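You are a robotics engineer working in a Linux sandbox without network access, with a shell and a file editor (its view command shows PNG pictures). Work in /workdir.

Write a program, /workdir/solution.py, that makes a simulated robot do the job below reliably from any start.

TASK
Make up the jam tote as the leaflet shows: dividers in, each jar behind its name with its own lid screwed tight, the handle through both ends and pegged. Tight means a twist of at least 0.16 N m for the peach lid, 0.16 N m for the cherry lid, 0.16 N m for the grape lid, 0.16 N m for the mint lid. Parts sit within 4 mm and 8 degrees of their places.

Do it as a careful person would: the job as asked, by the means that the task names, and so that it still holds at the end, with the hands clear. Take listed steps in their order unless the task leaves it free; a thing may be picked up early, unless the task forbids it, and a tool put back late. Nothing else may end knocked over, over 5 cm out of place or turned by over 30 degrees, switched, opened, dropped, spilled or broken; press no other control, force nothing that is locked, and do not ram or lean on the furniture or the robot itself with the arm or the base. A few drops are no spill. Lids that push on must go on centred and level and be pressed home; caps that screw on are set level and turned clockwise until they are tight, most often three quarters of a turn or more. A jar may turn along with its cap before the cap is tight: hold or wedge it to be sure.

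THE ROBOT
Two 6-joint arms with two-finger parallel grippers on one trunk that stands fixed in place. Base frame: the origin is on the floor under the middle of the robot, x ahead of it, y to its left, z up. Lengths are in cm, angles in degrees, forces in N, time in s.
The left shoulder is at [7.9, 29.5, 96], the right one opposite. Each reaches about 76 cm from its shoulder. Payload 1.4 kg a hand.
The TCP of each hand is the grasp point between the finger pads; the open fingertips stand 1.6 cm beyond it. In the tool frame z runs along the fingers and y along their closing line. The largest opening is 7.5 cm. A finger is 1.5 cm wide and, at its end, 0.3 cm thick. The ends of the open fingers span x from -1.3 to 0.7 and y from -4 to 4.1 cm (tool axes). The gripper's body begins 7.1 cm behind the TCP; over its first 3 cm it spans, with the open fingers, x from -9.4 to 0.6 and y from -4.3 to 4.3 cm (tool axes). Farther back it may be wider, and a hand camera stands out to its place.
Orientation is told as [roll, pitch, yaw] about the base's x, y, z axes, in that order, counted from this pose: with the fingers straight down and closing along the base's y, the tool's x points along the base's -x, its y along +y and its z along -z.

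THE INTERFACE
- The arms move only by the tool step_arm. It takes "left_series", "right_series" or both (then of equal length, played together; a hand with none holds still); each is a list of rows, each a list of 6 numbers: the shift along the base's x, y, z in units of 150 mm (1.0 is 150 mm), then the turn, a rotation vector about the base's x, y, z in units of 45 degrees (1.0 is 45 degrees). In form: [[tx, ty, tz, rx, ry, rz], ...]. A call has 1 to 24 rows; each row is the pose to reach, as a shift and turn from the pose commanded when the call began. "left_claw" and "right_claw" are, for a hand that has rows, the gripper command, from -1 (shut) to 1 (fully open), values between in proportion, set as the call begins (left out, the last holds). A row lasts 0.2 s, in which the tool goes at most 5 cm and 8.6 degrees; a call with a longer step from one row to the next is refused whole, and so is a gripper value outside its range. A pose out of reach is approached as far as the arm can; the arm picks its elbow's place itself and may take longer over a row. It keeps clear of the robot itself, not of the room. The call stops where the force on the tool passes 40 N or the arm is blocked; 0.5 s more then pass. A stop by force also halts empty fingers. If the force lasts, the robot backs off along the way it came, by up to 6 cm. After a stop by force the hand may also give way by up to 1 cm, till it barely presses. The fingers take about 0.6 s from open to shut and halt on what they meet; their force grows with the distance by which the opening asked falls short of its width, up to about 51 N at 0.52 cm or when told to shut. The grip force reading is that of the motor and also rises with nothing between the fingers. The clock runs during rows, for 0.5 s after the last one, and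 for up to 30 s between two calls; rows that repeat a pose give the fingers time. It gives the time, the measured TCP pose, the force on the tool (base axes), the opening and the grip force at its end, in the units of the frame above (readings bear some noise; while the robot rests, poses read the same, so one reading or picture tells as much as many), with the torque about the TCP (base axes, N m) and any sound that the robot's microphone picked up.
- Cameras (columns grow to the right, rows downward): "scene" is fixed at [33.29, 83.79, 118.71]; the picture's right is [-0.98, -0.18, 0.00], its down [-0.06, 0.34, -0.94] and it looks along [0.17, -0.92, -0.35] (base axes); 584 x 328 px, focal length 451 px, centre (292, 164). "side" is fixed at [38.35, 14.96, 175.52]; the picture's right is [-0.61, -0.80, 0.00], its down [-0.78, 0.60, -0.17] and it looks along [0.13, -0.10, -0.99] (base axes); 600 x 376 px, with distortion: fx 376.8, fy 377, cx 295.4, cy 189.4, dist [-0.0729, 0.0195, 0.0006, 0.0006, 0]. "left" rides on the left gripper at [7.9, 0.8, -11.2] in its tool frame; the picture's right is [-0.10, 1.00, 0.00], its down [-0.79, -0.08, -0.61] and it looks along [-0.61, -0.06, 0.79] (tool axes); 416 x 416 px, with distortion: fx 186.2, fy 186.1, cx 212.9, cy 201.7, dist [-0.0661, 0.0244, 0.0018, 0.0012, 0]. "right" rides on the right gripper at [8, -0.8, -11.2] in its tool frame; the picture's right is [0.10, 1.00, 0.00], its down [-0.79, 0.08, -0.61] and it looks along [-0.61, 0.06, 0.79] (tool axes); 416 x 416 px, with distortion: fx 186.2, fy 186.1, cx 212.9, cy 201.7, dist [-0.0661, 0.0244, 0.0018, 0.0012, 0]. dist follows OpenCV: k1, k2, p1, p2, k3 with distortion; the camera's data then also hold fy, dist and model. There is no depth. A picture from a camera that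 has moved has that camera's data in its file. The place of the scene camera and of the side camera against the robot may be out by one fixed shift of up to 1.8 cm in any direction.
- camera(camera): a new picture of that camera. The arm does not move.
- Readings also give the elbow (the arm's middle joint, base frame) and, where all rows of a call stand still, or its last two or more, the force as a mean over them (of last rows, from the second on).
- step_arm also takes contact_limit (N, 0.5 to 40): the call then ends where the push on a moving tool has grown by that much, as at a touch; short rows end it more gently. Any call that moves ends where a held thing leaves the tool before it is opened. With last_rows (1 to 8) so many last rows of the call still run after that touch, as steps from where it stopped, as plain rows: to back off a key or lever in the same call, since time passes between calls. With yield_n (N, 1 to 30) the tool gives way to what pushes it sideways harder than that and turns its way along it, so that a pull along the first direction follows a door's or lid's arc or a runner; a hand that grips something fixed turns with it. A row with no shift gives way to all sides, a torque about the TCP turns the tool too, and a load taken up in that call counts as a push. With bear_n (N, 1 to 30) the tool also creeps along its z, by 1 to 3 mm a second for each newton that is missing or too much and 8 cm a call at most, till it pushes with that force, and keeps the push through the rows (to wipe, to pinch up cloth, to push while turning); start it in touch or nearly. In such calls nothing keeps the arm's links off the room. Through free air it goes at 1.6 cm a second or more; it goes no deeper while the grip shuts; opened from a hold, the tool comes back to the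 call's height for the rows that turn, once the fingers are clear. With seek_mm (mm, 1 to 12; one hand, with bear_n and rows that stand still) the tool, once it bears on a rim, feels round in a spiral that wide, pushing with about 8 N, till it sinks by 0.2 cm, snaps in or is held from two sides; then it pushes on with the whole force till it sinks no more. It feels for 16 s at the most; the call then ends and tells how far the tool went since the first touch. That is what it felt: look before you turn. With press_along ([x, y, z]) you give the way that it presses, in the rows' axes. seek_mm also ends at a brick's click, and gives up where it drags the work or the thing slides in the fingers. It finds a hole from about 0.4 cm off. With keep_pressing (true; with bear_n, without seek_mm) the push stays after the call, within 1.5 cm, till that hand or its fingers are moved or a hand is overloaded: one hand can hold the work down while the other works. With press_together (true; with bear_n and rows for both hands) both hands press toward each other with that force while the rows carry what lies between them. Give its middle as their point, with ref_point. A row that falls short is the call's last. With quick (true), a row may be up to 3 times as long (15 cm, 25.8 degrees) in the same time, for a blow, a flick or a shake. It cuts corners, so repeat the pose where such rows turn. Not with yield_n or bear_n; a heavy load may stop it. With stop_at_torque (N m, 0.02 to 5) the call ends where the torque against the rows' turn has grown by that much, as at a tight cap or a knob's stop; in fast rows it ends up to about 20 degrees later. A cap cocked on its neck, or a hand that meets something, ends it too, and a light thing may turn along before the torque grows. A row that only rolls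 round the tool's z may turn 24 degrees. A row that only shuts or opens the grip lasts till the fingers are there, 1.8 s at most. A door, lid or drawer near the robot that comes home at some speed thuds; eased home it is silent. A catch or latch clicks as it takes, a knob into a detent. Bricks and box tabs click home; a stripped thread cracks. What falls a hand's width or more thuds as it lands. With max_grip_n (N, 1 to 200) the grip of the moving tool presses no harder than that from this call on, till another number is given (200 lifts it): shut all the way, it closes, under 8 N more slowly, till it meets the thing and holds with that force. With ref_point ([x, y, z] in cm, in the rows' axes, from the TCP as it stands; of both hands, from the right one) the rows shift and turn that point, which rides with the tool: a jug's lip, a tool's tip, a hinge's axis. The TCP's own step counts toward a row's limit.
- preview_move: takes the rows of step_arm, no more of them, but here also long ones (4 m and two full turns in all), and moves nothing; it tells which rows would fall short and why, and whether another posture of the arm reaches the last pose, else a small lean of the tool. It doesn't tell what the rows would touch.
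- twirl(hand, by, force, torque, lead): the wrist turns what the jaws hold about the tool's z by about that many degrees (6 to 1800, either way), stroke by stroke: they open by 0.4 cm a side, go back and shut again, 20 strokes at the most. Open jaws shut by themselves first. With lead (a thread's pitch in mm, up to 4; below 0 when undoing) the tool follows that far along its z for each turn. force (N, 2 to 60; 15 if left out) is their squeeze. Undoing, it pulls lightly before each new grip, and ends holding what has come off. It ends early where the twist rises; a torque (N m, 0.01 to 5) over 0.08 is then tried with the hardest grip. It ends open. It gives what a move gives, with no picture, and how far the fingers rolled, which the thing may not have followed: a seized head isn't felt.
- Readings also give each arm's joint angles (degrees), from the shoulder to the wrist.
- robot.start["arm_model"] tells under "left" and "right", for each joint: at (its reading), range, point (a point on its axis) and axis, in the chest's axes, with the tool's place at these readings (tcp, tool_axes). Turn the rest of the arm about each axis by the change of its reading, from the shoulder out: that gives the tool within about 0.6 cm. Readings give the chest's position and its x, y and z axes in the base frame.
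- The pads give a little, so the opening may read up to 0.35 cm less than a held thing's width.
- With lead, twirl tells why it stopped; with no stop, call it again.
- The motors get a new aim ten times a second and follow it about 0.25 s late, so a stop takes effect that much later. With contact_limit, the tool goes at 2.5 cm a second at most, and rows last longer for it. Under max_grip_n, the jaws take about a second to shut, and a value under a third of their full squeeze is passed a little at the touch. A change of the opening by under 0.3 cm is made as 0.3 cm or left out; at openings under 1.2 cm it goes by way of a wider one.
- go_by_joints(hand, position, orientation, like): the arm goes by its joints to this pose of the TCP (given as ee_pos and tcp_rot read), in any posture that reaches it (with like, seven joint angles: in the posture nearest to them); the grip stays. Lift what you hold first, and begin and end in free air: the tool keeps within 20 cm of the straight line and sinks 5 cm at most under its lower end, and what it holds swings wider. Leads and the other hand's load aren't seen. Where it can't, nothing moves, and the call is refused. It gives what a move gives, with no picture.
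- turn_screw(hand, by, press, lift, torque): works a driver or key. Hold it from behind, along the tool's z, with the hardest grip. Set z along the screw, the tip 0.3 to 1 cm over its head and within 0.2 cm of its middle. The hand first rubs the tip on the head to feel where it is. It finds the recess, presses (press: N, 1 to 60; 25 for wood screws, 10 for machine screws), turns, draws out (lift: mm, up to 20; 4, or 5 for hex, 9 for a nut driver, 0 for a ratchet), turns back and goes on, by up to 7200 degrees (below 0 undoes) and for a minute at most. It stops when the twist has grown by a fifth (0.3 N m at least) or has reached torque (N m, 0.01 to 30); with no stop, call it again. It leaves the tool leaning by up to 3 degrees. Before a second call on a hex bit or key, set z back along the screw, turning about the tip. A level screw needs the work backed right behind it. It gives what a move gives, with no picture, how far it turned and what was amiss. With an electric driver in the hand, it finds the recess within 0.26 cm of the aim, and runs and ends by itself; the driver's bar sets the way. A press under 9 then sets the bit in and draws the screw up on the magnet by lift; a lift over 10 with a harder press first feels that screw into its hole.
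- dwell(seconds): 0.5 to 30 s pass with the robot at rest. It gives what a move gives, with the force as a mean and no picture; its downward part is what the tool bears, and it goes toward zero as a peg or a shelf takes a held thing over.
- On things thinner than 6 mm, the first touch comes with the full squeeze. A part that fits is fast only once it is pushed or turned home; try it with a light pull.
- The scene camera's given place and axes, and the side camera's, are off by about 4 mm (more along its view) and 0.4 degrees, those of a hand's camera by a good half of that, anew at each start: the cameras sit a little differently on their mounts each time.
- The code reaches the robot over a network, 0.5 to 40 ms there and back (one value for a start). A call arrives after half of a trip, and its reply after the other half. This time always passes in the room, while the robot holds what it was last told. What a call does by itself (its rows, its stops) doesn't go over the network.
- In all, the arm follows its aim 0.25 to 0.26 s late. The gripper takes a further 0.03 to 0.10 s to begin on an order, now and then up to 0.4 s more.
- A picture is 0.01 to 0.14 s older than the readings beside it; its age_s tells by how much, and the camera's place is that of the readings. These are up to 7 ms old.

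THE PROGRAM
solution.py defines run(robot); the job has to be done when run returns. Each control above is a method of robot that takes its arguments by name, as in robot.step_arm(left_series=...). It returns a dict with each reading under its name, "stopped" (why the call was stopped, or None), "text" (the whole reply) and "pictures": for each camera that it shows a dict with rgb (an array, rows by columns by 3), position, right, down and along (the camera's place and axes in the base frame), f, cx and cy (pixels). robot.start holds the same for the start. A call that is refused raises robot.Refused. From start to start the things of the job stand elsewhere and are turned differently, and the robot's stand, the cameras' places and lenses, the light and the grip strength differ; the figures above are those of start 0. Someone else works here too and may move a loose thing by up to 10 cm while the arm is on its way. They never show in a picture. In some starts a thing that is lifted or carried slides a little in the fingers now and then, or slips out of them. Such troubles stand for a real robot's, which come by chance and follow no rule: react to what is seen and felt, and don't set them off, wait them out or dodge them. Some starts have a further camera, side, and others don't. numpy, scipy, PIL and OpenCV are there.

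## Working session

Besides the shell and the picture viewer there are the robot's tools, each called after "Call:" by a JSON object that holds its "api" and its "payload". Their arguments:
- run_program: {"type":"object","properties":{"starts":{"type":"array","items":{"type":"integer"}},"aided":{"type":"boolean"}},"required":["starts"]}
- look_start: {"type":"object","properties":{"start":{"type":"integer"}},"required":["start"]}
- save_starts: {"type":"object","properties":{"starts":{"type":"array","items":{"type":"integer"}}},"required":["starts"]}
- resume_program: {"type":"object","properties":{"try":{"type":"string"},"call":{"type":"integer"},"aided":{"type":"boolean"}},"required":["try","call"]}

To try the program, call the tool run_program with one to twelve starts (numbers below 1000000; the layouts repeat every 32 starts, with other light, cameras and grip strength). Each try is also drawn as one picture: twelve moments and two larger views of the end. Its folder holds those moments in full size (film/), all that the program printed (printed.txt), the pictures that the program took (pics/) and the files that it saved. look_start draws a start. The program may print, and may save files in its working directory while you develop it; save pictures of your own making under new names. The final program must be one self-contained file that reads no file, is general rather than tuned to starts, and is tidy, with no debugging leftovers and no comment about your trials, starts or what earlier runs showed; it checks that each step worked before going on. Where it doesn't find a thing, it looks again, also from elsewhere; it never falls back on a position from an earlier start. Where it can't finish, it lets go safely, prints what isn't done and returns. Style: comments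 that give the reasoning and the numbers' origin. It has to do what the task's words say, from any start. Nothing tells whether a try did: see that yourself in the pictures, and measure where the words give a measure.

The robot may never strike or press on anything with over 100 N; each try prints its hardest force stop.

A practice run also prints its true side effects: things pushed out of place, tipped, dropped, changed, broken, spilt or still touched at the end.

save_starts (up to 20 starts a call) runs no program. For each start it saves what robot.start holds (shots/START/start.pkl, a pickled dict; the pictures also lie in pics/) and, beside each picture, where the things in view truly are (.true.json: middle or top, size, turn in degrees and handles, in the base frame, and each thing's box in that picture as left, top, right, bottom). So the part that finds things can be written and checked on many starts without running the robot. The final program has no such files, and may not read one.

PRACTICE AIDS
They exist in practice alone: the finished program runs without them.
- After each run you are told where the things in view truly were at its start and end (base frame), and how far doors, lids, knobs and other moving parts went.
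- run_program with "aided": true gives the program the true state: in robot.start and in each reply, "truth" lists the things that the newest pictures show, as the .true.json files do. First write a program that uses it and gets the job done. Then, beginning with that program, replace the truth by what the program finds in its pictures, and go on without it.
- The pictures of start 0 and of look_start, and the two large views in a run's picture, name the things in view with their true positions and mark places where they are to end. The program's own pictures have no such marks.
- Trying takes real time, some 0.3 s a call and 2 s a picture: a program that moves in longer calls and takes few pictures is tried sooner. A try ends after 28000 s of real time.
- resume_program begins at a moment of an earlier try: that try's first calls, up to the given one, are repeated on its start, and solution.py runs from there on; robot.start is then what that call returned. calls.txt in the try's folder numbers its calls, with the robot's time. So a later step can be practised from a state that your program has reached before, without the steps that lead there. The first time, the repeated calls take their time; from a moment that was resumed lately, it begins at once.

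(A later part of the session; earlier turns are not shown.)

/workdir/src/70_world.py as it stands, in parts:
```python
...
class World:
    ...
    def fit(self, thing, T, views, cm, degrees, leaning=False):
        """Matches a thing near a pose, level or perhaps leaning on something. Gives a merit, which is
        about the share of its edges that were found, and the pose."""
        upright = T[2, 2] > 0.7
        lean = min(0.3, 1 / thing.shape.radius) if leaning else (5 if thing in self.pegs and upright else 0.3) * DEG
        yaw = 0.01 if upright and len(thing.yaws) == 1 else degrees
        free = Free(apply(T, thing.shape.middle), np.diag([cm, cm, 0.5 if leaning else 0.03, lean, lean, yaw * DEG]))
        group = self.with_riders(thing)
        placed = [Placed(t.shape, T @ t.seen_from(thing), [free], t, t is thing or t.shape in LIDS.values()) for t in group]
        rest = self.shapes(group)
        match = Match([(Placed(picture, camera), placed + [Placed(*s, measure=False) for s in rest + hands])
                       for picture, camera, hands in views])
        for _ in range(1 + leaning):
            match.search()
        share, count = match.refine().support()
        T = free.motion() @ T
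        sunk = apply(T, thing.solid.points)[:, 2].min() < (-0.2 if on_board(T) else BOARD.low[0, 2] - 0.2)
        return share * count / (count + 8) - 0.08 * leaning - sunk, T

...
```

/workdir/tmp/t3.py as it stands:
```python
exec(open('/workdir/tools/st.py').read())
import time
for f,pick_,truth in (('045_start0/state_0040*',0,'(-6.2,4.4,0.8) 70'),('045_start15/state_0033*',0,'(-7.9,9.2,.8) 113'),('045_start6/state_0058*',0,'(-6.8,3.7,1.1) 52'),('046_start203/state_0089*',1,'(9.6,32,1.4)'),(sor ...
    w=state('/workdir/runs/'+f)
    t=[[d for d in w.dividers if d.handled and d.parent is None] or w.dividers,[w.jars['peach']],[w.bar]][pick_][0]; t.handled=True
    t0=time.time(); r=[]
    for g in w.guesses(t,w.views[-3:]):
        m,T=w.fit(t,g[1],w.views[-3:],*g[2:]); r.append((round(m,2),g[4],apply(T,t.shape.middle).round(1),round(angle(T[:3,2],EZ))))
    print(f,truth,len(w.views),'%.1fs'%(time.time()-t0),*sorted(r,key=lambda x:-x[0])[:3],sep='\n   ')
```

```bash
cd /workdir && cat src/60_arm.py src/88_handle.py
```

```text
# ---------------------------------------------------------------- the arms
# Two things are learnt on the way: where the hand truly is for given readings (from pictures), and
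# by how much each joint trails its command (from readings). The first guesses are typical values
# measured on this kind of arm.

STIFFNESS = np.array([80, 80, 80, 10, 10, 10]) * DEG  # N m per degree of lag
PLAY = np.array([0.21, 0.06, 0.04, 0.04, 0.1, 0.05])  # degrees by which a link trails its motor
ROW_UNITS = np.array([15] * 3 + [45 * DEG] * 3)
WRIST = np.array([0, 0, 0, 1, 1, 1], bool)


class Trouble(Exception):
    """A step did not work out."""


class NoWay(Trouble):
    """An arm cannot get past the things or the other arm."""


class OutOfReach(Trouble):
    """No hand gets at a thing with the grips that were tried."""


class Filter:
    """A Kalman filter, from (name, first guess, sigma) blocks."""

    def __init__(self, *blocks):
        self.sigma = np.concatenate([sigma for _, _, sigma in blocks]).astype(float)
        self.x = np.concatenate([np.broadcast_to(x, len(sigma)) for _, x, sigma in blocks]).astype(float)
        self.P = np.diag(self.sigma ** 2)
        ends = np.cumsum([len(sigma) for _, _, sigma in blocks])
        self.at = {name: slice(end - len(sigma), end) for (name, _, sigma), end in zip(blocks, ends)}

    def __getitem__(self, name):
        return self.x[self.at[name]]

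    def fade(self, name, keep):
        """Forgets part of a block that holds only nearby."""
        k = np.ones(len(self.x))
        k[self.at[name]] = keep
        self.x *= k
        self.P = k[:, None] * self.P * k + np.diag((1 - k * k) * self.sigma ** 2)

    def observe(self, H, value, noise):
        S = H @ self.P @ H.T + noise
        miss = value - H @ self.x
        S += np.diag(np.maximum((miss / 2.5) ** 2 - np.diag(S), 0))  # outliers count for less
        gain = np.linalg.solve(S, H @ self.P).T
        self.x += gain @ miss
        self.P -= gain @ H @ self.P


class Arm:
    """One arm in the world frame, which is the board's. q holds the links' angles as read."""

    def __init__(self, robot, side):
        self.robot, self.side, self.sign = robot, side, 1 if side == "left" else -1
        self.base = np.eye(4)  # the robot's base in the world, set once the board is found
        self.kin = Kinematics(robot.start, side)
        self.other = self.held = None
        self.shut = False
        self.thud = False  # heard since the fingers last moved
        self.pinch = 0.0  # the opening at which the held thing was taken
        self.forget()
        self.lags = Filter(("weight", 0, (0.01, 0.02, 0.03, 0.1, 0.1, 0.01)),
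                           ("friction", (0.45, 0.6, 0.7, 0.95, 0.8, 0.88) + PLAY, (0.1, 0.25, 0.25, 0.2, 0.15, 0.1)),
                           ("payload", 0, [0.15]), ("load", (0, 0.1, 0.1, 0.15, 0, 0), (0.01, 0.02, 0.04, 0.08, 0.01, 0.01)),
                           ("rising", 0, (0.08, 0.15, 0.18, 0.18, 0.14, 0.14)), ("falling", 0, (0.08, 0.15, 0.18, 0.18, 0.14, 0.14)))
        self.command = self.tool_in(robot.start)
        self.q = self.kin.solve(self.command)[0]
        self.way = np.zeros(6)  # each joint's last direction
        self.adrift = True  # the commanded pose is not known exactly
        self.lens = Picture(robot.start["pictures"][side])
        self.mount = inv(self.command) @ self.lens.told  # the camera in the tool frame
        self.read(robot.start)

    def tool_in(self, reply):
        R = Rotation.from_euler("xyz", reply[self.side + "_tcp_rot"], degrees=True).as_matrix()
        return pose(reply[self.side + "_ee_pos"], R @ FINGERS_DOWN)

    def read(self, reply):
        self.gap, self.angles = reply[self.side + "_finger_gap"], reply[self.side + "_joint angles"]
        self.force, self.torque = (np.array(reply[self.side + name]) for name in ("_ft_force", "_wrist_torque"))
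        motors = self.kin.solve(self.tool_in(reply))[0]
        q = motors - PLAY * np.clip((self.kin.solve(self.command)[0] - motors) / 0.4, -1, 1)
        moved = np.abs(q - self.q)
        self.errors.fade("local", np.exp(-moved.sum() / 80))
        for name in ("rising", "falling"):
            self.lags.fade(name, np.exp(-moved / 25 - moved.sum() / 400))
        self.q = q

    # -- where the hand truly is

    def forget(self):
        self.errors = Filter(("offset", 0, [2.8] * 6),
                             ("sag", (0, 0.02, 0.07, 0.31, 0.7, 0), (0.01, 0.03, 0.04, 0.1, 0.2, 0.01)),
                             ("local", 0, (0.06, 0.05, 0.06, 0.12, 0.12, 0.12)),
                             ("base", 0, [1.0] * 3 + [0.7 * DEG] * 3),
                             ("tool", 0, [0.08] * 3 + [0.15 * DEG] * 3))

    def ends(self):
        """The robot's base in the world, and the true tool in the nominal one."""
        base, tool = self.errors["base"], self.errors["tool"]
        return (self.base @ shifted(about(self.kin.base, exp_rot(base[3:])), base[:3]),
                pose(tool[:3], exp_rot(tool[3:])))

    def bend(self, q):
        return self.errors["offset"] + self.errors["local"] + self.errors["sag"] * self.kin.gravity(q)

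    def chain(self, q):
        """The true tool pose, joint places and joint axes for readings q."""
        base, tool = self.ends()
        T, points, axes = self.kin.chain(q + self.bend(q))
        return base @ T @ tool, apply(base, points), axes @ base[:3, :3].T

    def pose(self, q):
        return self.chain(q)[0]

    @property
    def T(self):
        return self.pose(self.q)

    def solve(self, T):
        """The readings at which the tool is truly at T, and their leeway to the limits."""
        base, tool = self.ends()
        true, short = self.kin.solve(inv(base) @ T @ inv(tool))
        q = true - self.bend(true - self.bend(true))
        return q, np.where(short > 0, -90.0, self.kin.leeway(q))

    def jacobian(self, q):
        return both(self.ends()[0]) @ self.kin.jacobian(q + self.bend(q))

    def doubt(self):
        """The hand's pose as an unknown for a match."""
        J, T = self.jacobian(self.q), self.T
        base = both(self.base)
        base[:3, 3:] = np.cross(self.base[:3, :3].T, T[:3, 3] - apply(self.ends()[0], self.kin.base)).T
        H = np.hstack([J, J * self.kin.gravity(self.q), J, base, both(T)])
        spread = np.linalg.cholesky(H @ self.errors.P @ H.T + np.diag([0.015] * 3 + [0.03 * DEG] * 3) ** 2)
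        free = Free(T[:3, 3], spread)
        free.gain = self.errors.P @ np.linalg.solve(spread, H).T
        return free

    def learn(self, free):
        """Takes over what a match found out about the hand's pose."""
        found = free.motion() @ self.T
        left = np.linalg.solve(free.spread, np.linalg.solve(free.spread, free.cov).T)
        step = free.gain @ free.z
        self.errors.x += step
        self.errors.P += np.diag((0.05 * step) ** 2) - free.gain @ (np.eye(6) - left) @ free.gain.T
        # The rest is a bending under load or the error of linearising, and holds only here.
        self.errors["local"][:] += np.linalg.solve(self.jacobian(self.q), twist(self.T, found))

    # -- moving

    def lag_terms(self, q, way):
        weight = self.kin.gravity(q)
        per_newton = np.zeros(6)
        if self.held:
            J, lever = self.kin.jacobian(q), self.kin.pose(q)[:3, :3] @ apply(self.held.local, self.held.shape.middle)
            per_newton = (J[2] + np.cross(J[3:].T, lever)[:, 2]) * 0.01 / DEG / STIFFNESS
        return np.column_stack([np.diag(weight), np.diag(way), per_newton, np.diag(way * np.abs(weight)),
                                np.diag(way > 0), np.diag(way < 0)])

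    def lag(self, q, way):
        return self.lag_terms(q, way) @ self.lags.x

    def noise(self, q):
        """The covariance with which moving joints miss their aims. The controller's own error is in
        the tool's pose, so a straight elbow magnifies it in the joints."""
        spread = np.linalg.solve(self.kin.jacobian(q), np.diag([0.05] * 3 + [0.09 * DEG] * 3))
        return spread @ spread.T + np.diag([0.04, 0.06, 0.06, 0.08, 0.08, 0.08]) ** 2

    def anchor(self):
        """Rows count from the commanded pose, which no reading tells after a stop. A move by joints
        to where the arm rests makes it known again."""
        command = self.kin.pose(self.kin.within(self.q + self.lag(self.q, np.zeros(6))))
        angles = Rotation.from_matrix(command[:3, :3] @ FINGERS_DOWN).as_euler("xyz", degrees=True)
        try:
            self.reply = self.robot.go_by_joints(hand=self.side, position=command[:3, 3].tolist(),
                                                 orientation=angles.tolist(), like=list(self.angles))
        except self.robot.Refused:
            return
        self.command, self.way, self.adrift = command, np.zeros(6), bool(self.reply["stopped"])
        self.read(self.reply)

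    def send(self, commands, **options):
        """Plays commanded joint angles, with rows put in wherever a step would be too long."""
        path, last, pace = [], self.kin.solve(self.command)[0], 3.35 if options.get("quick") else 1
        for c in self.kin.within(commands):
            step = twist(self.kin.pose(last), self.kin.pose(c))
            n = int(max(norm(step[:3]) / 4.4, norm(step[3:]) / (7.5 * DEG), np.abs(c - last).max() / 9) / pace) + 1
            path += list(self.kin.pose(np.linspace(last, c, n + 1)[1:]))
            last = c
        while path:
            part, path = path[:24], path[24:]
            rows = [(twist(self.command, T) / ROW_UNITS).tolist() for T in part]
            try:
                reply = self.robot.step_arm(**{self.side + "_series": rows}, **options)
            except self.robot.Refused as reason:
                raise Trouble(f"a move was refused: {reason}")
            self.command, self.thud = part[-1], self.thud or "thud" in reply["text"]
            lost = reply["stopped"] or "out of reach" in reply["text"]
            for arm in (self, self.other) if lost else ():  # the controller now aims at about where they are
                arm.command, arm.adrift = arm.tool_in(reply), True
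            self.read(reply)
            self.other.read(reply)
            if lost:
                break
        self.reply = reply
        return not lost

    def follow(self, path, push=None, joints=None, free=True, hold=1, **options):
        """Moves through joint angles, each command leading by the joint's lag. `push` is a wrench
        (N, N m) to exert, or one for each row; `joints` are those that may move, and `free` says
        that the hand meets nothing, so that the lags can be learnt."""
        if self.adrift:
            self.anchor()
        start, resting = self.q, self.kin.solve(self.command)[0]
        pushes = np.broadcast_to(0 if push is None else push, (len(path), 6)) * [0.01, 0.01, 0.01, 1, 1, 1] / DEG
        path = np.vstack([start, path])
        moves = np.ptp(path, axis=0) > 0.08 if joints is None else joints
        way, turned, commands = self.way.copy(), start.copy(), []
        for before, q, wrench in zip(path, path[1:], pushes):
            now = np.where(moves & (np.abs(q - before) > 1e-3), np.sign(q - before), way)
            turned = np.where(now != way, before, turned)
            way = now
            lead = self.lag(q, way) + self.jacobian(q).T @ wrench * (1 / STIFFNESS + self.errors["sag"])
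            for at in (q,) if commands else (before, q):  # the first row takes up the slack
                commands.append(np.where(moves | (push is not None), at + lead, resting))
        done = self.send(commands + commands[-1:] * hold, **options)
        self.way = way
        self.check_load()
        went = (self.q - turned) * way
        k = moves & (went > 0.2) & ((path[-1] - turned) * way > 0.7)  # shorter moves end within the friction
        if free and push is None and k.any() and not self.adrift:
            self.lags.observe(self.lag_terms(self.q, way)[k], (commands[-1] - self.q)[k], self.noise(self.q)[np.ix_(k, k)])
        return done

    def check_load(self):
        if self.held and ("left the tool" in (self.reply["stopped"] or "") or self.gap < 0.6 * self.pinch):
            raise Trouble(f"the {self.held.name} slipped out")

    def carry_on(self, goal):
        """Adds a move to the standing command. Joints that go on the way they came then start together."""
        commands = self.kin.solve(self.command)[0] + self.line(goal, 0.5) - self.q
        self.send([*commands, commands[-1]])
        self.check_load()

    def line(self, goal, step=1.0, point=(0, 0, 0)):
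        """Joint angles that take the tool to a pose, or as far toward it as the arm reaches, while
        a point of the tool goes straight."""
        shift = pose(point)
        start = self.T @ shift
        x = twist(start, goal @ shift)
        n = int(max(norm(x[:3]) / step, norm(x[3:]) / (3 * step * DEG)) + 1.5)
        q, leeway = self.solve(np.array([twisted(start, u * x) @ inv(shift) for u in eased(n)]))
        within = np.logical_and.accumulate(leeway > min(self.kin.leeway(self.q), 0) - 3)
        return q[within] if within[0] else self.q[None]

    def grip(self, gap, rows=4, force=200):
        """Opens to a gap, or shuts fully when it is 0."""
        here, self.shut, self.thud = self.kin.solve(self.command)[0], gap == 0, False
        self.send([here] * rows, max_grip_n=force, **{self.side + "_claw": 2 * gap / WIDEST - 1})

    def grasp(self):
        """Shuts slowly till the fingers touch, since at full speed they strike, and then squeezes."""
        self.grip(0, force=7)
        self.grip(0, rows=2)

    def picture(self):
        return Picture(self.robot.camera(camera=self.side)["pictures"][self.side])


def eased(n):
    """n shares of a way, from the first step to the end, that start and stop gently."""
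    u = np.arange(1, n + 1) / n
    return 1 - (1 - u) ** 2.3 * (1 + 1.6 * u)


def both(T):
    """Turns a twist by a pose's rotation."""
    return np.kron(np.eye(2), T[:3, :3])


# ---------------------------------------------------------------- the handle and its pegs
# The handle is held by one end and pushed in from outside, through the near post and then the far
# one. Places along that way are given as how far the handle's middle is from the tote's.

POST_Y = (POST_IN + POST_OUT) / 2
NEAR_FACE, FAR_FACE = BAR_HALF[1] + POST_OUT, BAR_HALF[1] - POST_IN  # where the tip meets a post
BAR_DIAGONAL, BAR_OPENING = 2 * np.hypot(BAR_HALF[0], BAR_HALF[2]), 2.9
HALF_TURNS = poses(np.zeros(3), turns(2, [0, 180]))
PEG_IN = 0.75  # a peg is guided this far; deeper, the fingers would meet the post
PEG_LEAN = 6  # degrees outward, which takes its head 2 mm off the post and which the hole's play allows


def bar_pose(y):
    return pose((0, y, HOLE_Z))


def bar_grips():
    """Only a hand that leans far forward reaches the handle's rests, so it is pinched 1 cm from an end
    across its diagonal: exactly, or it would roll. One column for each way round that it may lie."""
    lean = np.arctan2(BAR_HALF[2], BAR_HALF[0]) / DEG
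    R = (turn(EY, -lean) @ aimed(np.array([-90.0, 90.0])[:, None], np.arange(-50, 51, 5.0))).reshape(-1, 3, 3)
    grips = np.vstack([poses((0, k * (BAR_HALF[1] - 1), 0) - R @ GRIP_POINT, R) for k in (-1, 1)])
    return HALF_TURNS @ grips[:, None]


def rate_threading(world, arm, grips, strict=True):
    """The merit of grips for the whole way in, from the side on which they hold the handle."""
    sides = np.sign(grips[..., 1, 3])
    return np.min([rate(world, arm, world.tote.T @ poses(np.multiply.outer(y * sides, EY) + HOLE_Z * EZ, np.eye(3)) @ grips,
                        BAR_OPENING, [world.bar], 2, strict) for y in np.linspace(0, NEAR_FACE + 1.5, 3)], 0)


def at_post(world, end):
    """How far the handle's axis passes from the middle of a post's hole, and whether it is in it."""
    T = inv(world.tote.T) @ world.bar.T
    distance = (end * POST_Y - T[1, 3]) / (T[1, 1] + 1e-9)
    miss = norm(T[:3, 3] + distance * T[:3, 1] - (0, end * POST_Y, HOLE_Z))
    return miss, miss < 0.5 and abs(distance) < BAR_HALF[1] - 0.1


def holds_bar_in_post(world, arm):
    return arm.held is world.bar and (at_post(world, 1)[1] or at_post(world, -1)[1])


class Threader:
    """A hand that holds the handle by one end and pushes it in from that side. The tote slides at
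    about 4 N, so no move asks for much more than the way that is known to be free."""

    def __init__(self, world):
        self.world, self.bar, self.tote, grips = world, world.bar, world.tote, bar_grips()
        self.arm = take(world, self.bar, grips, BAR_DIAGONAL, lambda arm: rate_threading(world, arm, grips).max(1))
        entered = holds_bar_in_post(world, self.arm)
        self.flip = HALF_TURNS[int(self.bar.T[:3, 1] @ self.tote.T[:3, 1] < 0) if entered else
                               rate_threading(world, self.arm, HALF_TURNS @ inv(self.bar.local), False).argmax()]
        self.side = np.sign((self.flip @ inv(self.bar.local))[1, 3])
        self.watched = None
        self.bias = np.zeros(6)  # by how much the joints have ended short of their aims
        if not entered:
            approach(world, self.arm, self.tool(NEAR_FACE + 1.5))

    @property
    def left(self):
        """The way that the handle still has to go."""
        return self.side * apply(inv(self.tote.T), self.bar.T[:3, 3])[1]

    def tool(self, left):
        return self.tote.T @ bar_pose(self.side * left) @ self.flip @ inv(self.bar.local)

    def look(self, end):
        """Looks at the handle, with the other hand's camera at the post at one end."""
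        if self.watched != end:
            ways = [NEAR_FACE + 1.5, NEAR_FACE - 4] if end == self.side else [FAR_FACE, 0, 10, 20]
            hole = apply(self.tote.T, (0, end * POST_Y, HOLE_Z))
            parts = (TOTE, self.tote.T), (BAR, self.tool(ways[0]) @ self.bar.local)
            watch(self.world, self.arm, [*map(self.tool, ways), self.arm.T], np.vstack([outline(*p, hole, 2.7) for p in parts]))
            self.watched = end
        self.tote.disturb(0.5)
        check_hold(self.world, self.arm, self.tote)

    def move(self, left):
        """Slides the handle to a place on its way. Gives by how much each joint ends short."""
        path = self.arm.line(self.tool(left), 0.6)
        self.arm.follow(path + self.bias, free=False, hold=2)
        return path[-1] - self.arm.q

    def line_up(self, face):
        """Brings the tip to 3 mm before a post from straight behind, so that it will go straight on."""
        for _ in range(3):
            self.move(face + 1.6)
            self.bias = np.clip(self.bias + 0.6 * self.move(face + 0.3), -0.7, 0.7)
            if at_post(self.world, self.side if face == NEAR_FACE else -self.side)[0] < 0.17:
                break

    def nudge(self, way):
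        """Carries on along the handle by a short way."""
        self.arm.carry_on(shifted(self.arm.T, -self.side * way * self.tote.T[:3, 1]))

    def advance(self, left):
        """Slides on in steps short enough to notice a jam, and eases off at one."""
        for aim in np.linspace(self.left, left, int((self.left - left) / 3.5) + 2)[1:]:
            self.move(aim)
            if self.left > aim + 1.0:
                self.move(self.left + 0.5)
                return False
        return True


def thread_bar(world):
    """Puts the handle through both posts. Each move is chosen from what the last pictures show."""
    bar, tote, threader = world.bar, world.tote, Threader(world)
    arm, side = threader.arm, threader.side
    lined_up, jams = False, 0
    for _ in range(36):
        threader.look(side if threader.left > NEAR_FACE - 3 else -side)
        (near, in_near), (far, in_far), left = at_post(world, side), at_post(world, -side), threader.left
        dev('bar', side, 'near %.2f far %.2f y %.2f' % (near, far, left), twist(threader.tool(left) @ bar.local, bar.T) * _TW, arm.gap, arm.force, threader.bias)
        face, miss = (FAR_FACE, far) if in_near else (NEAR_FACE, near)
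        if arm.gap < BAR_DIAGONAL - 0.3 or jams > 3:
            raise Trouble("the handle has rolled in the fingers or jams")
        if in_near and in_far:
            if abs(left) < 0.1:
                break
            if 0 < left < 0.8:
                threader.nudge(left)
            else:
                jams += not threader.advance(0)
        elif in_near and left > face + 2.5:
            jams += not threader.advance(max(left - (3.4 if left > NEAR_FACE - 3 else 6.8), face + 1.6))
        elif lined_up and miss < 0.25 and abs(left - face) < 0.9:
            threader.nudge(left - face + 0.9)
            lined_up = False
        else:
            threader.line_up(face)
            lined_up = True
    if not (at_post(world, 1)[1] and at_post(world, -1)[1]):
        raise Trouble("the handle does not go through the posts")
    let_go(arm, BAR_OPENING, tote)
    bar.put(tote.T @ pose((0, bar.local[1, 3], HOLE_Z - 0.1)), tote, (0.06, 0.2, 0.04), (0.2, 1.5, 0.3))
    withdraw(world, arm)
    verify(world, bar, bar_pose(0), arm)


def perch_bar(world):
    """On the bare board no finger gets under the handle's edge, so it is laid across the empty divider stands."""
    bar, grips = world.bar, bar_grips()
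    there = {arm: rate_threading(world, arm, grips).max(1) for arm in world.arms}
    faces = np.vstack([grips_at((0, y, 0.1), (90, -90), np.arange(-35, 50, 10.0)) for y in (-5, 0, 5)])
    spots = free_spots(world, bar, np.eye(3), (-11, -10), (4, 6), STAND_H)[:40]
    onward = np.array([choose_grip(world, bar, T, grips, BAR_OPENING, there)[0] for T in spots])
    set_up(world, bar, faces.reshape(-1, 1, 4, 4), 2 * BAR_HALF[0], spots[onward >= onward.max(initial=-np.inf) - 2.5])


def fetch_peg(world, peg):
    """A peg that has rolled up to a wall leaves no room for a finger, so it is moved out by its ends."""
    middle = PEG_H / 2 * EZ
    grips = about(middle, turn(EX, 90)) @ grips_at(middle, (0, 180), np.arange(-180, 180, 2.5)) @ pose(-0.35 * EZ)
    set_up(world, peg, grips.reshape(-1, 1, 4, 4), PEG_H, free_spots(world, peg, peg.T[:3, :3], x=(-13, -5)))


def tap(world, peg, home):
    """Pushes a peg that has wedged in its hole the rest of the way, with the shut fingertips."""
    tip, R = np.array([FINGER_FRONT, 0, 1.5]), aimed(ROUND, TILTS[:, None]).reshape(-1, 3, 3)
    tools = poses(apply(world.bar.T @ home, (0, 0, PEG_H + 0.15)) - R @ tip, R)
    arm = max(world.arms, key=lambda a: rate(world, a, tools, 0, [peg], strict=False).max())
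    T, height = tools[rate(world, arm, tools, 0, [peg], strict=False).argmax()], twist(home, peg.local)[2] + 0.5
    approach(world, arm, shifted(T, height * EZ), 0)
    world.look(arm, focus=[world.tote])
    above = shifted(T, apply(peg.T, PEG_H * EZ) + 0.6 * EZ - apply(T, tip) - dip_shift(arm, tip, 0.6)[0] * (1, 1, 0))
    descend(arm, above)
    if settle(world, arm, above, tip, (0.15, 0.15, 0.3), [5] * 3):
        dip(arm, tip, twist(T, arm.T)[2] + 0.3)
    peg.put(world.bar.T @ shifted(home, 0.1 * EZ), world.bar, (0.06, 0.06, 0.4), (2, 2, 2))
    withdraw(world, arm)


def insert_peg(world, end):
    """Sets a peg into the handle, outside the post at one end."""
    bar, home = world.bar, pose((0, end * PEG_Y, PEG_Z))
    peg = next_loose(world, world.pegs, apply(bar.T, home[:3, 3]))
    grips = grips_at((0, 0, 2.9), np.arange(-180, 180, 10.0), np.arange(-165, 166, 10.0))
    guided = shifted(home, (SHAFT_H - PEG_IN) * EZ) @ pose(R=turn(EX, -end * PEG_LEAN))
    try:  # the fingers open wide, since one that touched the peg would draw it out again
        arm = place(world, peg, grips, 2 * HEAD_R, bar, guided, ROUND, PEG_IN,
                    (0.07, 0.07, 0.25), (3, 3, 20), home=(0, end * (PEG_Y + 0.05), 0), release=2.2)
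    except OutOfReach:
        return fetch_peg(world, peg)
    peg.put(bar.T @ shifted(home, 0.2 * EZ), bar, (0.06, 0.06, 0.4), (2, 2, 2))
    withdraw(world, arm)
    if arm.thud:
        peg.lose()
        raise Trouble("the peg was heard to fall")
    for _ in range(3):
        if measure(world, peg, home, arm)[2] < 0.2 or not seen(peg):
            break
        tap(world, peg, home)
    verify(world, peg, home, arm)
```

```bash
cd /workdir && cat src/80_looking.py && cat tools/hook.py tools/scen.py tools/variant.py && grep -n "\.fit(" src/*.py tmp/t3.py
```

```text
# ---------------------------------------------------------------- where to look from


def park(world, arm):
    T = arm.base @ pose((34, arm.sign * 32, 101), aimed(-arm.sign * 10, 15))
    if norm(twist(arm.T, T)[:3]) > 3:
        travel(world, arm, T)


def park_both(world):
    for arm in 2 * world.arms:  # one may have to make way for the other
        with contextlib.suppress(NoWay):
            if not holds_bar_in_post(world, arm):
                park(world, arm)


def in_view(arm, T, points, scene, gap):
    """The share of some points that the arm's camera sees with the tool at T."""
    camera = T @ arm.mount
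    local = apply(inv(camera), points)
    far = cast(scene + [(shape, T @ U) for shape, U in hand_shapes(gap)], camera, unit(local))[0]
    return (arm.lens.inside(arm.lens.project(local), 15) & (far > np.linalg.norm(local, axis=1) - 0.3)).mean()


def viewpoint(world, arm, points, postures=None, distance=18, given=None):
    """A tool pose from which the arm's camera sees most of some points from close by. With the
    `postures` of the other arm, it keeps clear of them and looks across that arm's line of sight."""
    n, target = 8000, points.mean(0)
    R = aimed(RNG.uniform(-140, 140, n), RNG.uniform(-15, 50, n), RNG.uniform(-25, 25, n))
    # The fingers fill the picture's lower half, so the target goes into the upper one.
    rays = unit(np.c_[RNG.uniform(-0.55, 0.55, n), RNG.uniform(-0.7, -0.25, n), np.ones(n)])
    ranges = distance * RNG.uniform(0.85, 1.9, n)
    T = poses(target - np.einsum("nij,nj->ni", R, apply(arm.mount, rays * ranges[:, None])), R)
    T, ranges = np.concatenate([arm.T[None], T]), np.r_[0, ranges]
    eyes = (T @ arm.mount)[:, :3, 3]
    ranges[0] = norm(eyes[0] - target)
    q, leeway = arm.solve(T)
    merit = (-ranges / distance - 0.002 * np.abs(q - arm.q).max(1) + 0.01 * np.minimum(leeway, 15)
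             - 0.01 * np.maximum(np.abs(q[:, 4]) - 60, 0))
    merit[0] += 0.2  # staying saves a move
    scene = list(given or world.shapes())
    if postures is not None:
        tool = arm.other.pose(postures[0])
        across = np.cross(unit(target - eyes), unit(target - (tool @ arm.other.mount)[:3, 3]))
        merit += 1.5 * np.minimum(np.linalg.norm(across, axis=1), 0.85)
    else:
        tool = arm.other.T
    scene += [(shape, tool @ T) for shape, T in hand_shapes(arm.other.gap)]
    order = np.flatnonzero(leeway > 5)
    # A first sieve with a few balls leaves out what is plainly too near the other arm.
    centres, sizes = arm_balls(arm.other, arm.other.q if postures is None else postures, BODY_BALLS)
    for ball in BODY_BALLS[[0, 3, 12, 15, -1]]:
        gaps = cdist(T[order] @ np.r_[ball[:3], 1] @ np.eye(4, 3), centres.reshape(-1, 3)) - np.tile(sizes, len(centres))
        order = order[gaps.min(1) > ball[3] + ARMS_APART + ROOM]
    order = order[np.argsort(-merit[order])]
    best, best_merit, tried = None, -np.inf, 0
    for part in np.array_split(order, len(order) // 40 + 1):
        for i in part[clearance(world, arm, q[part], own_balls(arm, coarse=True), others=postures) > ROOM + 0.5]:
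            value = merit[i] + 1.5 * np.log(in_view(arm, T[i], points, scene, arm.gap) + 0.02)
            if value > best_merit:
                best, best_merit = T[i], value
            tried += 1
        if tried > 50:
            break
    if best is None and distance < 26:
        return viewpoint(world, arm, points, postures, 1.25 * distance, given)
    if best is None:
        raise NoWay(f"no place for the {arm.side} camera")
    return best


def outline(shape, T, around=None, radius=np.inf):
    """Some dozens of points on a shape's edges, in the world, near a point if one is given."""
    points = apply(T, shape.points)
    if around is not None:
        points = points[np.linalg.norm(points - around, axis=1) < radius]
    return points[::len(points) // 40 + 1]


def inspect(world, arm, points, focus=(), distance=18):
    """Takes an arm's camera to some points and looks at them."""
    T = viewpoint(world, arm, points, distance=distance)
    if norm(twist(arm.T, T)) > 0.1:
        travel(world, arm, T)
    return world.look(arm, focus=focus)


def search_for(world, things, views=()):
    """Finds things in the given views, or else in new ones: where they were, then all over the board.
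    True if all are found."""
    missing = [t for t in things if not (views and world.find(t, views))]
    was = [(t.last if t.local is None else t.T)[:2, 3] for t in missing if t.local is not None or t.last is not None]
    fresh = []
    for x, y in was + [(-8, -6), (-6, 14), (-6, -18), (8, -12), (8, 14), (0, 0), (-14, 24), (-14, -24)]:
        if not missing:
            break
        arm = min(world.arms, key=lambda a: (a.held is not None, -a.sign * y))
        patch = np.array([(x + dx, y + dy, 1.5) for dx in (-6, 0, 6) for dy in (-7, 0, 7)])
        with contextlib.suppress(NoWay):
            if abs(arm.other.T[1, 3] - y) < 25 and not arm.other.held:
                park(world, arm.other)
            if inspect(world, arm, patch, distance=22):
                fresh.append(world.views[-1])
                missing = [t for t in missing if not world.find(t, fresh[-3:])]
    for thing in missing:
        thing.missed = True
    return not missing


def require(world, thing):
    """Makes sure that a thing's place is known."""
    if (thing.local is None or thing.astray) and not search_for(world, [thing]):
        raise Trouble(f"cannot find the {thing.name}")


def lock_on(world, arm):
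    """Calibrates an arm on the board, high above the things, till two views in a row agree. Gives them."""
    world.views = []
    for x, y, z, course, tilt in ((-11, 19, 21, 25, 22), (-15, 14, 27, 0, 5), (-9, 21, 25, 30, 15),
                                  (-13, 16, 23, 12, 12), (-16, 20, 26, 20, 20)):
        if not world.look(arm):
            arm.forget()
            world.views = []
        if len(world.views) == 2:
            return world.views
        swing(world, arm, [arm.solve(pose((x, arm.sign * y, z), aimed(-arm.sign * course, tilt)))[0]])
    raise Trouble(f"the {arm.side} camera does not find the board")


def survey(world):
    """Looks over the table from high up with both hands, and finds the board and what shows of the parts."""
    pictures = {}
    for arm in world.arms:
        swing(world, arm, [arm.solve(arm.base @ pose((40, arm.sign * 14, 101), aimed(-arm.sign * 8, 12)))[0]])
        pictures[arm] = arm.picture()
    fixed = [Picture(data) for name, data in world.robot.start["pictures"].items() if name not in ("left", "right")]
    base = inv(find_board(fixed + list(pictures.values())))
    for arm in world.arms:
        arm.base = base
        world.align_camera(arm, [pictures[arm], arm.lens])
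    world.views = [view for arm in world.arms for view in lock_on(world, arm)]
    for thing in world.things:
        world.find(thing, world.views)
# ---- dev hooks (never part of the final program)
import pickle, time, traceback, builtins
np.set_printoptions(suppress=True, linewidth=200, precision=2)
_log = open('dev.txt', 'w'); _N = [0, 0]; _W = [None]
def dev(*a): builtins.print('[%d]' % _N[0], *a, file=_log, flush=True)
def print(*a, **k):
    dev('PRINT', *a); builtins.print(*a, **k)
    if str(a[0]).startswith('Trouble'): save_state('trouble', True); truth(_W[0], '')
_TW = np.array([1, 1, 1, 57.3, 57.3, 57.3])
class _Robot:
    def __init__(s, r): s.r = r; s.start = r.start; s.Refused = r.Refused; s.truth = None
    def __getattr__(s, n):
        def call(**k):
            o = getattr(s.r, n)(**k); _N[0] += 1
            if o.get('stopped'): dev('STOPPED', o['stopped'])
            extra = [l for l in o['text'].split('\n') if n != 'camera' and ('reach' in l or not l.startswith(('left', 'right', 'clock', 'chest', 'truth', 'stop')))]
            if extra: dev('TEXT', extra)
            if n == 'camera' and o.get('truth'): s.truth = o['truth']
            return o
        return call
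def _draw(m, k, scale=2):
    pic = m.views[k][0].what; im = cv2.resize(pic.rgb.astype(np.uint8), None, fx=scale, fy=scale, interpolation=cv2.INTER_CUBIC)
    n = np.cumsum([0] + [len(e.owner) for e in m.edges])
    for p, h in zip(m.edges[k].pixels, m.hit[n[k]:n[k + 1]]):
        cv2.circle(im, tuple(np.round(((p + .5) * scale - .5) * 4).astype(int)), 2, (0, 255, 0) if h > .4 else (255, 0, 255), -1, cv2.LINE_AA, 2)
    return im[:300 * scale]
_look = World.look
def _look2(self, *arms, focus=(), **k):
    T0 = [a.T for a in arms]; F0 = [t.T for t in focus]; t0 = time.process_time()
    ok = _look(self, *arms, focus=focus, **k); m = self.match; m.linearise()
    if not ok: dev('look FAILED'); return ok
    cv2.imwrite('look%04d.jpg' % _N[0], np.hstack([_draw(m, i) for i in range(len(arms))])[..., ::-1], [1, 88])
    dev('look', ok, '%.1fs' % (time.process_time() - t0), *['%s %.2f/%d %s' % (a.side[0], *m.support(view=i), twist(T, a.T)[:3]) for i, (a, T) in enumerate(zip(arms, T0))],
        *['| %s %.2f/%d %s' % (t.name, *t.support, twist(T, t.T) * _TW) for t, T in zip(focus, F0)])
    return ok
World.look = _look2
def _wrap(name, after=None):
    f = globals()[name]
    def g(*a, **k):
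        n0 = _N[0]; t0 = time.process_time()
        try: r = f(*a, **k)
        except Trouble as e: dev(name, 'TROUBLE', e); raise
        dev(name, 'calls', _N[0] - n0, '%.1fs' % (time.process_time() - t0), after(r, *a, **k) if after else '')
        return r
    globals()[name] = g
def _ct(T): return 'at %s course %.0f tilt %.0f' % (T[:3, 3], heading(np.cross(T[:3, 1], EZ)), angle(T[:3, 2], -EZ))
_wrap('settle', lambda r, w, arm, goal, point, *a, **k: (r, twist(arm.T @ pose(point), goal @ pose(point)) * _TW))
_wrap('travel', lambda r, w, arm, T, **k: '%s %s q %s err %s' % (arm.side, _ct(T), arm.q.round(), twist(arm.T, T)[:3]))
_wrap('pick', lambda r, w, arm, thing, *a, **k: '%s %s gap %.2f' % (arm.side, thing.name, arm.gap))
for _n in ('set_in', 'survey', 'recover', 'put_down'): _wrap(_n)
_wrap('press_home', lambda r, arm, T, *a, **k: (r, twist(T, arm.held.T) * _TW))
_init = World.__init__
def _init2(self, robot): _init(self, robot); _W[0] = self
World.__init__ = _init2
def save_state(tag, views=False):
    import copy
    w = _W[0]; r = w.robot; keep = (w.views, getattr(w, 'match', None)); w.views, w.match, w.robot = [], None, None
    for p, c, h in keep[0][-4:] * views: p = copy.copy(p); p.rgb = p.rgb.astype(np.uint8); w.views.append((p, c, h))
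    for a in w.arms: a.robot = None; a.lens.rgb = None; a.reply = {'stopped': getattr(a, 'reply', {}).get('stopped'), 'text': ''}
    import copyreg, io
    shapes = {id(v): k for k, v in _shapes().items()}
    class P(pickle.Pickler):
        def persistent_id(s, o):
            if isinstance(o, Shape): return shapes[id(o)]
            if isinstance(o, type) and o.__name__ in _CLS and o is globals()[o.__name__]: return 'cls:' + o.__name__
    with open('state_%04d_%s.pkl' % (_N[0], tag), 'wb') as f: P(f).dump(w)
    w.views, w.match = keep; w.robot = r
    for a in w.arms: a.robot = r
    dev('STATE', tag)
_CLS = ('World', 'Arm', 'Thing', 'Filter', 'Kinematics', 'Picture')
def _shapes(): return dict(TOTE=TOTE, BAR=BAR, PALM=PALM, F1=FINGERS[1], F2=FINGERS[-1], DIVIDER=DIVIDER, PEG=PEG, GLASS=GLASS, **{'J' + k: v for k, v in JARS.items()}, **{'L' + k: v for k, v in LIDS.items()})
def load_state(data, robot):
    import io
    class U(pickle.Unpickler):
        def persistent_load(s, k): return globals()[k[4:]] if k.startswith('cls:') else _shapes()[k]
    w = U(io.BytesIO(data)).load(); w.robot = robot; w.__dict__.setdefault('reviewed', False); _W[0] = w
    for a in w.arms: a.robot = robot; a.__dict__.setdefault('shut', False); a.thud = False; a.pinch = a.pinch[0] if isinstance(getattr(a, 'pinch', 0), tuple) else getattr(a, 'pinch', 0)
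    for p, _, _ in w.views: p.rgb = p.rgb.astype(np.float32)
    for t in w.things:
        for k, v in dict(last=None, astray=False, handled=False, rest=None, weight=0.3, tightened=0.0, missed=False, shunned=[]).items(): t.__dict__.setdefault(k, v)
        if hasattr(t, 'play') and t.play.ndim == 1: t.play = np.diag(t.play ** 2)
    for a in w.arms:
        if not hasattr(a.kin, 'stops'): a.kin.stops = np.array([a.kin.low, a.kin.high]); a.kin.stops[0, 2] = 10
    return w
_run = run
def truth(w, key):
    dev('TRUTH', *['%s %s yaw %s tilt %s;' % (t['name'], t.get('centre'), t.get('yaw'), t.get('tilt')) for t in w.robot.truth or [] if key in t['name'] or t['name'] == 'wooden tote'])
def run(robot):
    try:
        if 'STATE' in globals():
            import base64, zlib
            _N[0] = STATE[0]; r = _Robot(robot); w = load_state(zlib.decompress(base64.b64decode(STATE[1])), r); work(w); finish(w)
        else: _run(_Robot(robot))
    except Exception: dev(traceback.format_exc()); builtins.print(traceback.format_exc()[-400:])
    try: save_state('end')
    except Exception: dev(traceback.format_exc())
def rel(world, f):
    t = {t['name']: t for t in world.robot.truth or []}
    j, l = t.get(f + ' jam jar'), t.get(f + ' lid')
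    if j and l: return 'REL %s %s %s %s %s %s' % (wrap(l['yaw'] - j['yaw']), j['yaw'], j['centre'], l['centre'][2], l['tilt'], [(x['centre'], x['yaw']) for n, x in t.items() if 'tote' in n and 'leaf' not in n])
_log2 = open('moves.txt', 'w'); _follow = Arm.follow
def _follow2(self, path, push=None, joints=None, **k):
    q0 = self.q.copy(); T0 = self.T; r = _follow(self, path, push=push, joints=joints, **k); goal = np.array(path)[-1]
    builtins.print('[%d]' % _N[0], self.side[0], 'q', self.q.round(1), 'asked', goal - q0, 'first', np.array(path)[0] - q0, 'miss', self.q - goal, 'j', ''.join(map(str, joints * 1)) if joints is not None else '-', 'xyz miss', twist(self.pose(goal), self.T)[:3], 'F', self.force, file=_log2, flush=True)
    return r
Arm.follow = _follow2
# practice scenarios: mishaps made on purpose, named in the variant's regex
def _spec(world):
    st = world.robot.start; k = np.r_[st['left_ee_pos'], st['right_ee_pos']]
    return _V[min(_V, key=lambda v: norm(k - v))]
_DONE = set(); _best_turn = best_turn
def best_turn(world, arm, *a):
    thing = arm.held
    for kind, name in re.findall(r'(DROP|TIP|FLIP)=([\w ]+)', _spec(world)):
        if name in thing.name and id(thing) not in _DONE:
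            _DONE.add(id(thing)); rng = np.random.default_rng(int(1000 * abs(arm.T[0, 3])))
            way = np.r_[rng.uniform(1.5, 4), -np.sign(thing.T[1, 3]) * rng.uniform(0, 3), 2.5]
            T = shifted(arm.T, way)
            if kind != 'DROP' or 1:
                axis = arm.T[:3, 1] if kind != 'DROP' else unit(np.cross(arm.T[:3, 1], EZ))
                options = [about(T[:3, 3], turn(axis, k * (25 if kind == 'DROP' else 50))) @ shifted(T, 2 * EZ * (kind != 'DROP')) for k in (1, -1)]
                T = max(options, key=lambda U: rate(world, arm, U[None], arm.gap, [], strict=False)[0])
            travel(world, arm, T); dev('SCEN drop at', thing.T[:3, 3], angle(thing.T[:3, 2], EZ))
            held, arm.held = arm.held, None; arm.grip(min(arm.gap + 2, WIDEST)); arm.held = held
            raise Trouble('(practice) dropped the ' + thing.name)
    return _best_turn(world, arm, *a)
_measure = measure
def measure(world, thing, goal, arm):
    m = _measure(world, thing, goal, arm)
    if 'TAP' in _spec(world) and thing.shape is PEG and ('t', id(thing)) not in _DONE:
        _DONE.add(('t', id(thing))); return m + 0.5 * EZ
    return m
for _n in ('tap', 'fetch_peg', 'stand_up', 'perch_bar'): _wrap(_n)
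# variant.py "start:regex" ... -> tmp/x_var.py, which limits to_do() to matching steps for those starts (0..31)
import sys,pickle
V={}
for a in sys.argv[1:]:
    ss,r=a.split(':',1)
    for s in ss.split(','):
        st=pickle.load(open(f'/workdir/shots/{s}/start.pkl','rb')); V[tuple(list(st['left_ee_pos'])+list(st['right_ee_pos']))]=r
open('/workdir/tmp/x_var.py','w').write('''import re
_V=%r
_to_do=to_do
def to_do(world):
    st=world.robot.start; k=np.r_[st['left_ee_pos'],st['right_ee_pos']]
    r=_V[min(_V,key=lambda v: norm(k-v))]
    return [s for s in _to_do(world) if re.search(r,s[0])]
'''%V)
src/70_world.py:287:            merit, T = self.fit(thing, T, views, cm, degrees, leaning)
tmp/t3.py:8:        m,T=w.fit(t,g[1],w.views[-3:],*g[2:]); r.append((round(m,2),g[4],apply(T,t.shape.middle).round(1),round(angle(T[:3,2],EZ))))
```

```bash
cd /workdir && sed -i 's/- 0.08 \* leaning/- 0.05 * leaning/' src/70_world.py && for f in runs/*/printed.txt; do grep -H "slipped" $f; done | sed 's/runs\///; s/\/printed.txt//' | cut -c1-140 | tail -50; cat src/30_things.py | sed -n 1,122p
```

```text
032_start14:Trouble (put the handle through both ends): the move with the handle went wrong: it slipped out
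033_start9:Trouble (put the peach jar behind its name): the move with the peach jar went wrong: it slipped out
039_start113:Trouble (put the grape jar behind its name): the grape jar slipped out
040_start15:Trouble (put the peach jar behind its name): the peach jar slipped out
043_start7:Trouble (put the left divider in): the divider slipped out
044_start128:Trouble (put the handle through both ends): the handle slipped out
044_start145:Trouble (put the right divider in): the divider slipped out
045_start1:Trouble (put the mint jar behind its name): the mint jar slipped out
046_start200:Trouble (set the cherry lid on): the cherry lid slipped out
046_start201:Trouble (put the grape jar behind its name): the grape jar slipped out
046_start201:Trouble (put the cherry jar behind its name): the cherry jar slipped out
046_start206:Trouble (put the handle through both ends): the handle slipped out
046_start209:Trouble (peg the handle's right end): the peg slipped out


# ---------------------------------------------------------------- the kit
# Sizes were measured in close-up pictures. Each part's origin is the middle of its underside
# (the bar's is its centre); the tote's long side is its y, and its names face -x.

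FLAVOURS = ("peach", "cherry", "grape", "mint")  # along the name plates, from +y to -y
CELL_Y = dict(zip(FLAVOURS, (7.95, 2.65, -2.65, -7.95)))
SLOT_Y = (5.3, -5.3)
FLOOR_Z, WALL_Z, POST_Z = 0.6, 3.8, 12.6
POST_IN, POST_OUT = 10.4, 11.2
HOLE_Z = 10.7  # middle of the posts' holes, which are 0.1 wider than the bar on each side
BAR_HALF = np.array([0.7, 13.7, 0.6])
PEG_Y = 11.95  # the bar's peg holes
JAR_R, JAR_H, LID_R, LID_H = 2.2, 5.2, 2.3, 1.2
HEAD_R, SHAFT_R, SHAFT_H, PEG_H = 0.65, 0.25, 1.8, 3.3
LID_REST, LID_SEAT = 4.6, 4.3  # a lid's underside above the jar's foot: set on, and screwed home
PEG_Z = BAR_HALF[2] - SHAFT_H  # a peg's tip below the bar's axis, when its head rests on the bar
DIVIDER_HALF, DIVIDER_T, DIVIDER_H = 2.8, 0.4, 3.2
STAND_X, STAND_Y, STAND_H = -10.5, (7.5, 2.5), 0.97  # the dividers' stands on the board


def tote_shape():
    s = Shape().box(pm(2.45), pm(POST_IN), (0, FLOOR_Z), "wood")
    s.box(pm(2.45), pm(0.2), (FLOOR_Z, WALL_Z), "wood")
    for k in (-1, 1):
        end = (k * POST_IN, k * POST_OUT)
        s.plate([(-3.25, 0), (3.25, 0), (3.25, WALL_Z), (1.8, 5), (-1.8, 5), (-3.25, WALL_Z)], end, "wood")
        for z in ((5, HOLE_Z - 0.7), (HOLE_Z + 0.7, POST_Z)):
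            s.box(pm(1.8), end, z, "wood")
        for x in ((-1.8, -0.8), (0.8, 1.8)):
            s.box(x, end, (HOLE_Z - 0.7, HOLE_Z + 0.7), "wood")
        s.box((k * 2.88, k * 3.25), pm(POST_IN), (0, WALL_Z), "wood")
        for y in ((-POST_IN, -5.6), pm(5.0), (5.6, POST_IN)):  # the slots lie between these
            s.box((k * 2.45, k * 2.88), y, (FLOOR_Z, WALL_Z), "wood")
    for flavour, y in zip(FLAVOURS, (7.8, 2.6, -2.6, -7.8)):
        s.box((-3.26, -3.25), (y - 2.35, y + 2.35), (0.87, 3.06), flavour)
    return s.done()


def board_shape():
    """The board, origin on its top, with the peg block, the divider stands and the bar's rests."""
    s = Shape().box(pm(16.93), pm(26.43), (-0.8, 0), "board")
    s.box((-11.7, -9.3), (-9.6, -2.4), (0, 2.0), "wood")
    for y, k in itertools.product(STAND_Y, (-1, 1)):
        s.box((STAND_X - 2, STAND_X + 2), (y + k * 0.42, y + k * 0.8), (0, STAND_H), "board")
    for y in (-12.5, 4.5):
        s.box((9.8, 13.2), (y - 0.5, y + 0.5), (0, 1.2), "board")
    return s.done()


def bar_shape():
    ring = lambda w, y, h: [(-w, y, -h), (w, y, -h), (w, y, h), (-w, y, h)]
    w, tip, h = BAR_HALF
    s = Shape().loft(ring(w, 0.55 - tip, h), ring(w, tip - 0.55, h), "walnut")
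    for k in (-1, 1):
        s.loft(ring(w, k * (tip - 0.55), h), ring(w - 0.2, k * tip, h - 0.2), "walnut")
        for z in (-h, h):
            s.lathe([(0.34, z - 0.003), (0.34, z + 0.003)], "unknown", False, (0, k * PEG_Y))
            s.circle(0.34, z, (0, k * PEG_Y))
    return s.done()


def jar_shape(flavour):
    """What shows of a jar: the glass is too faint, so the jam inside and the label's borders."""
    s = Shape().lathe([(1.86, 0.4), (1.99, 0.8), (1.99, 3.35), (1.65, 4.42)], flavour + " jam")
    s.lathe([(JAR_R, 1.45), (JAR_R, 2.75)], "unknown", False)
    s.circle(JAR_R, 1.45)
    s.circle(JAR_R, 2.75)
    return s.done()


TOTE, BOARD, BAR = tote_shape(), board_shape(), bar_shape()
DIVIDER = Shape().box(pm(DIVIDER_HALF), pm(DIVIDER_T / 2), (0, DIVIDER_H), "walnut").done()
PEG = Shape().lathe([(SHAFT_R, 0), (SHAFT_R, SHAFT_H)], "peg").lathe([(0.645, SHAFT_H), (0.645, 3.23)], "peg").done()
JARS = {f: jar_shape(f) for f in FLAVOURS}
GLASS = Shape().lathe([(JAR_R, 0), (JAR_R, 3.65), (1.95, 4.2), (1.95, JAR_H)], "unknown").done()
LIDS = {f: Shape().lathe([(2.26, 0), (2.26, LID_H)], f).done() for f in FLAVOURS}

# ---------------------------------------------------------------- the gripper
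# A finger's sections, measured with the other hand's camera: tool z, back edge x, and the inner
# and outer face's y beyond the pad. Its front edge, toward the camera, is straight.

FINGER_FRONT = 0.63
FINGER_SECTIONS = np.array([(1.45, -0.48, 0.0, 0.31), (0.2, -1.62, 0.0, 0.53), (-1.2, -2.87, 0.08, 0.76),
                            (-2.8, -4.29, 0.17, 1.41), (-4.3, -6.01, 0.26, 2.03), (-5.5, -8.67, 0.33, 2.51)])
WIDEST = 7.5


def finger_shape(k):
    s = Shape()
    rings = [[(back, k * inner, z), (FINGER_FRONT, k * inner, z), (FINGER_FRONT, k * outer, z), (back, k * outer, z)]
             for z, back, inner, outer in FINGER_SECTIONS]
    for a, b in zip(rings, rings[1:]):
        s.loft(a, b, "grey")
    return s.done()


def finger_balls():
    """Balls (x, y, z, radius) that fill the finger on the +y side; points mark its edges."""
    balls = []
    for z in (1.55, 1.2, 0.8, 0.4, 0.0, -0.5, -1.1, -1.8, -2.6, -3.5, -4.5, -5.5, -6.4):
        back, inner, outer = (np.interp(-z, -FINGER_SECTIONS[:, 0], c) for c in FINGER_SECTIONS.T[1:])
        r = (outer - inner) / 2 * (z < 1.5)
        n = int((FINGER_FRONT - back - 2 * r) / (0.3 + r)) + 2
        balls += [(x, (inner + outer) / 2, z, r) for x in np.linspace(back + r, FINGER_FRONT - r, n)]
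        balls += [(x, outer, z, 0) for x in (back, FINGER_FRONT)]
    return np.array(balls)


FINGERS = {k: finger_shape(k) for k in (-1, 1)}
PALM = Shape().box((-9.4, 0.8), pm(6.5), (-9, -5.52), "grey").box((-7.4, -1.4), pm(3), (-20, -9), "grey").done()
FINGER_BALLS = finger_balls()
# The body (as the robot's description gives it), its motor, and the camera on its stalk.
BODY_BALLS = np.array([(x, y, -8.4, 1.9) for x in np.linspace(-8, -0.8, 4) for y in np.linspace(-3.1, 3.1, 4)]
                      + [(-4.4, 0, z, 3.3) for z in (-11, -14, -17)]
                      + [(x, 0, -11 - 0.2 * x, 1.0) for x in (0, 2, 4, 6)] + [(9.6, 0, -12.7, 2.4)])


def hand_balls(gap):
    finger = FINGER_BALLS + (0, gap / 2, 0, 0)
    return np.vstack([finger, finger * (1, -1, 1, 1), BODY_BALLS])
```

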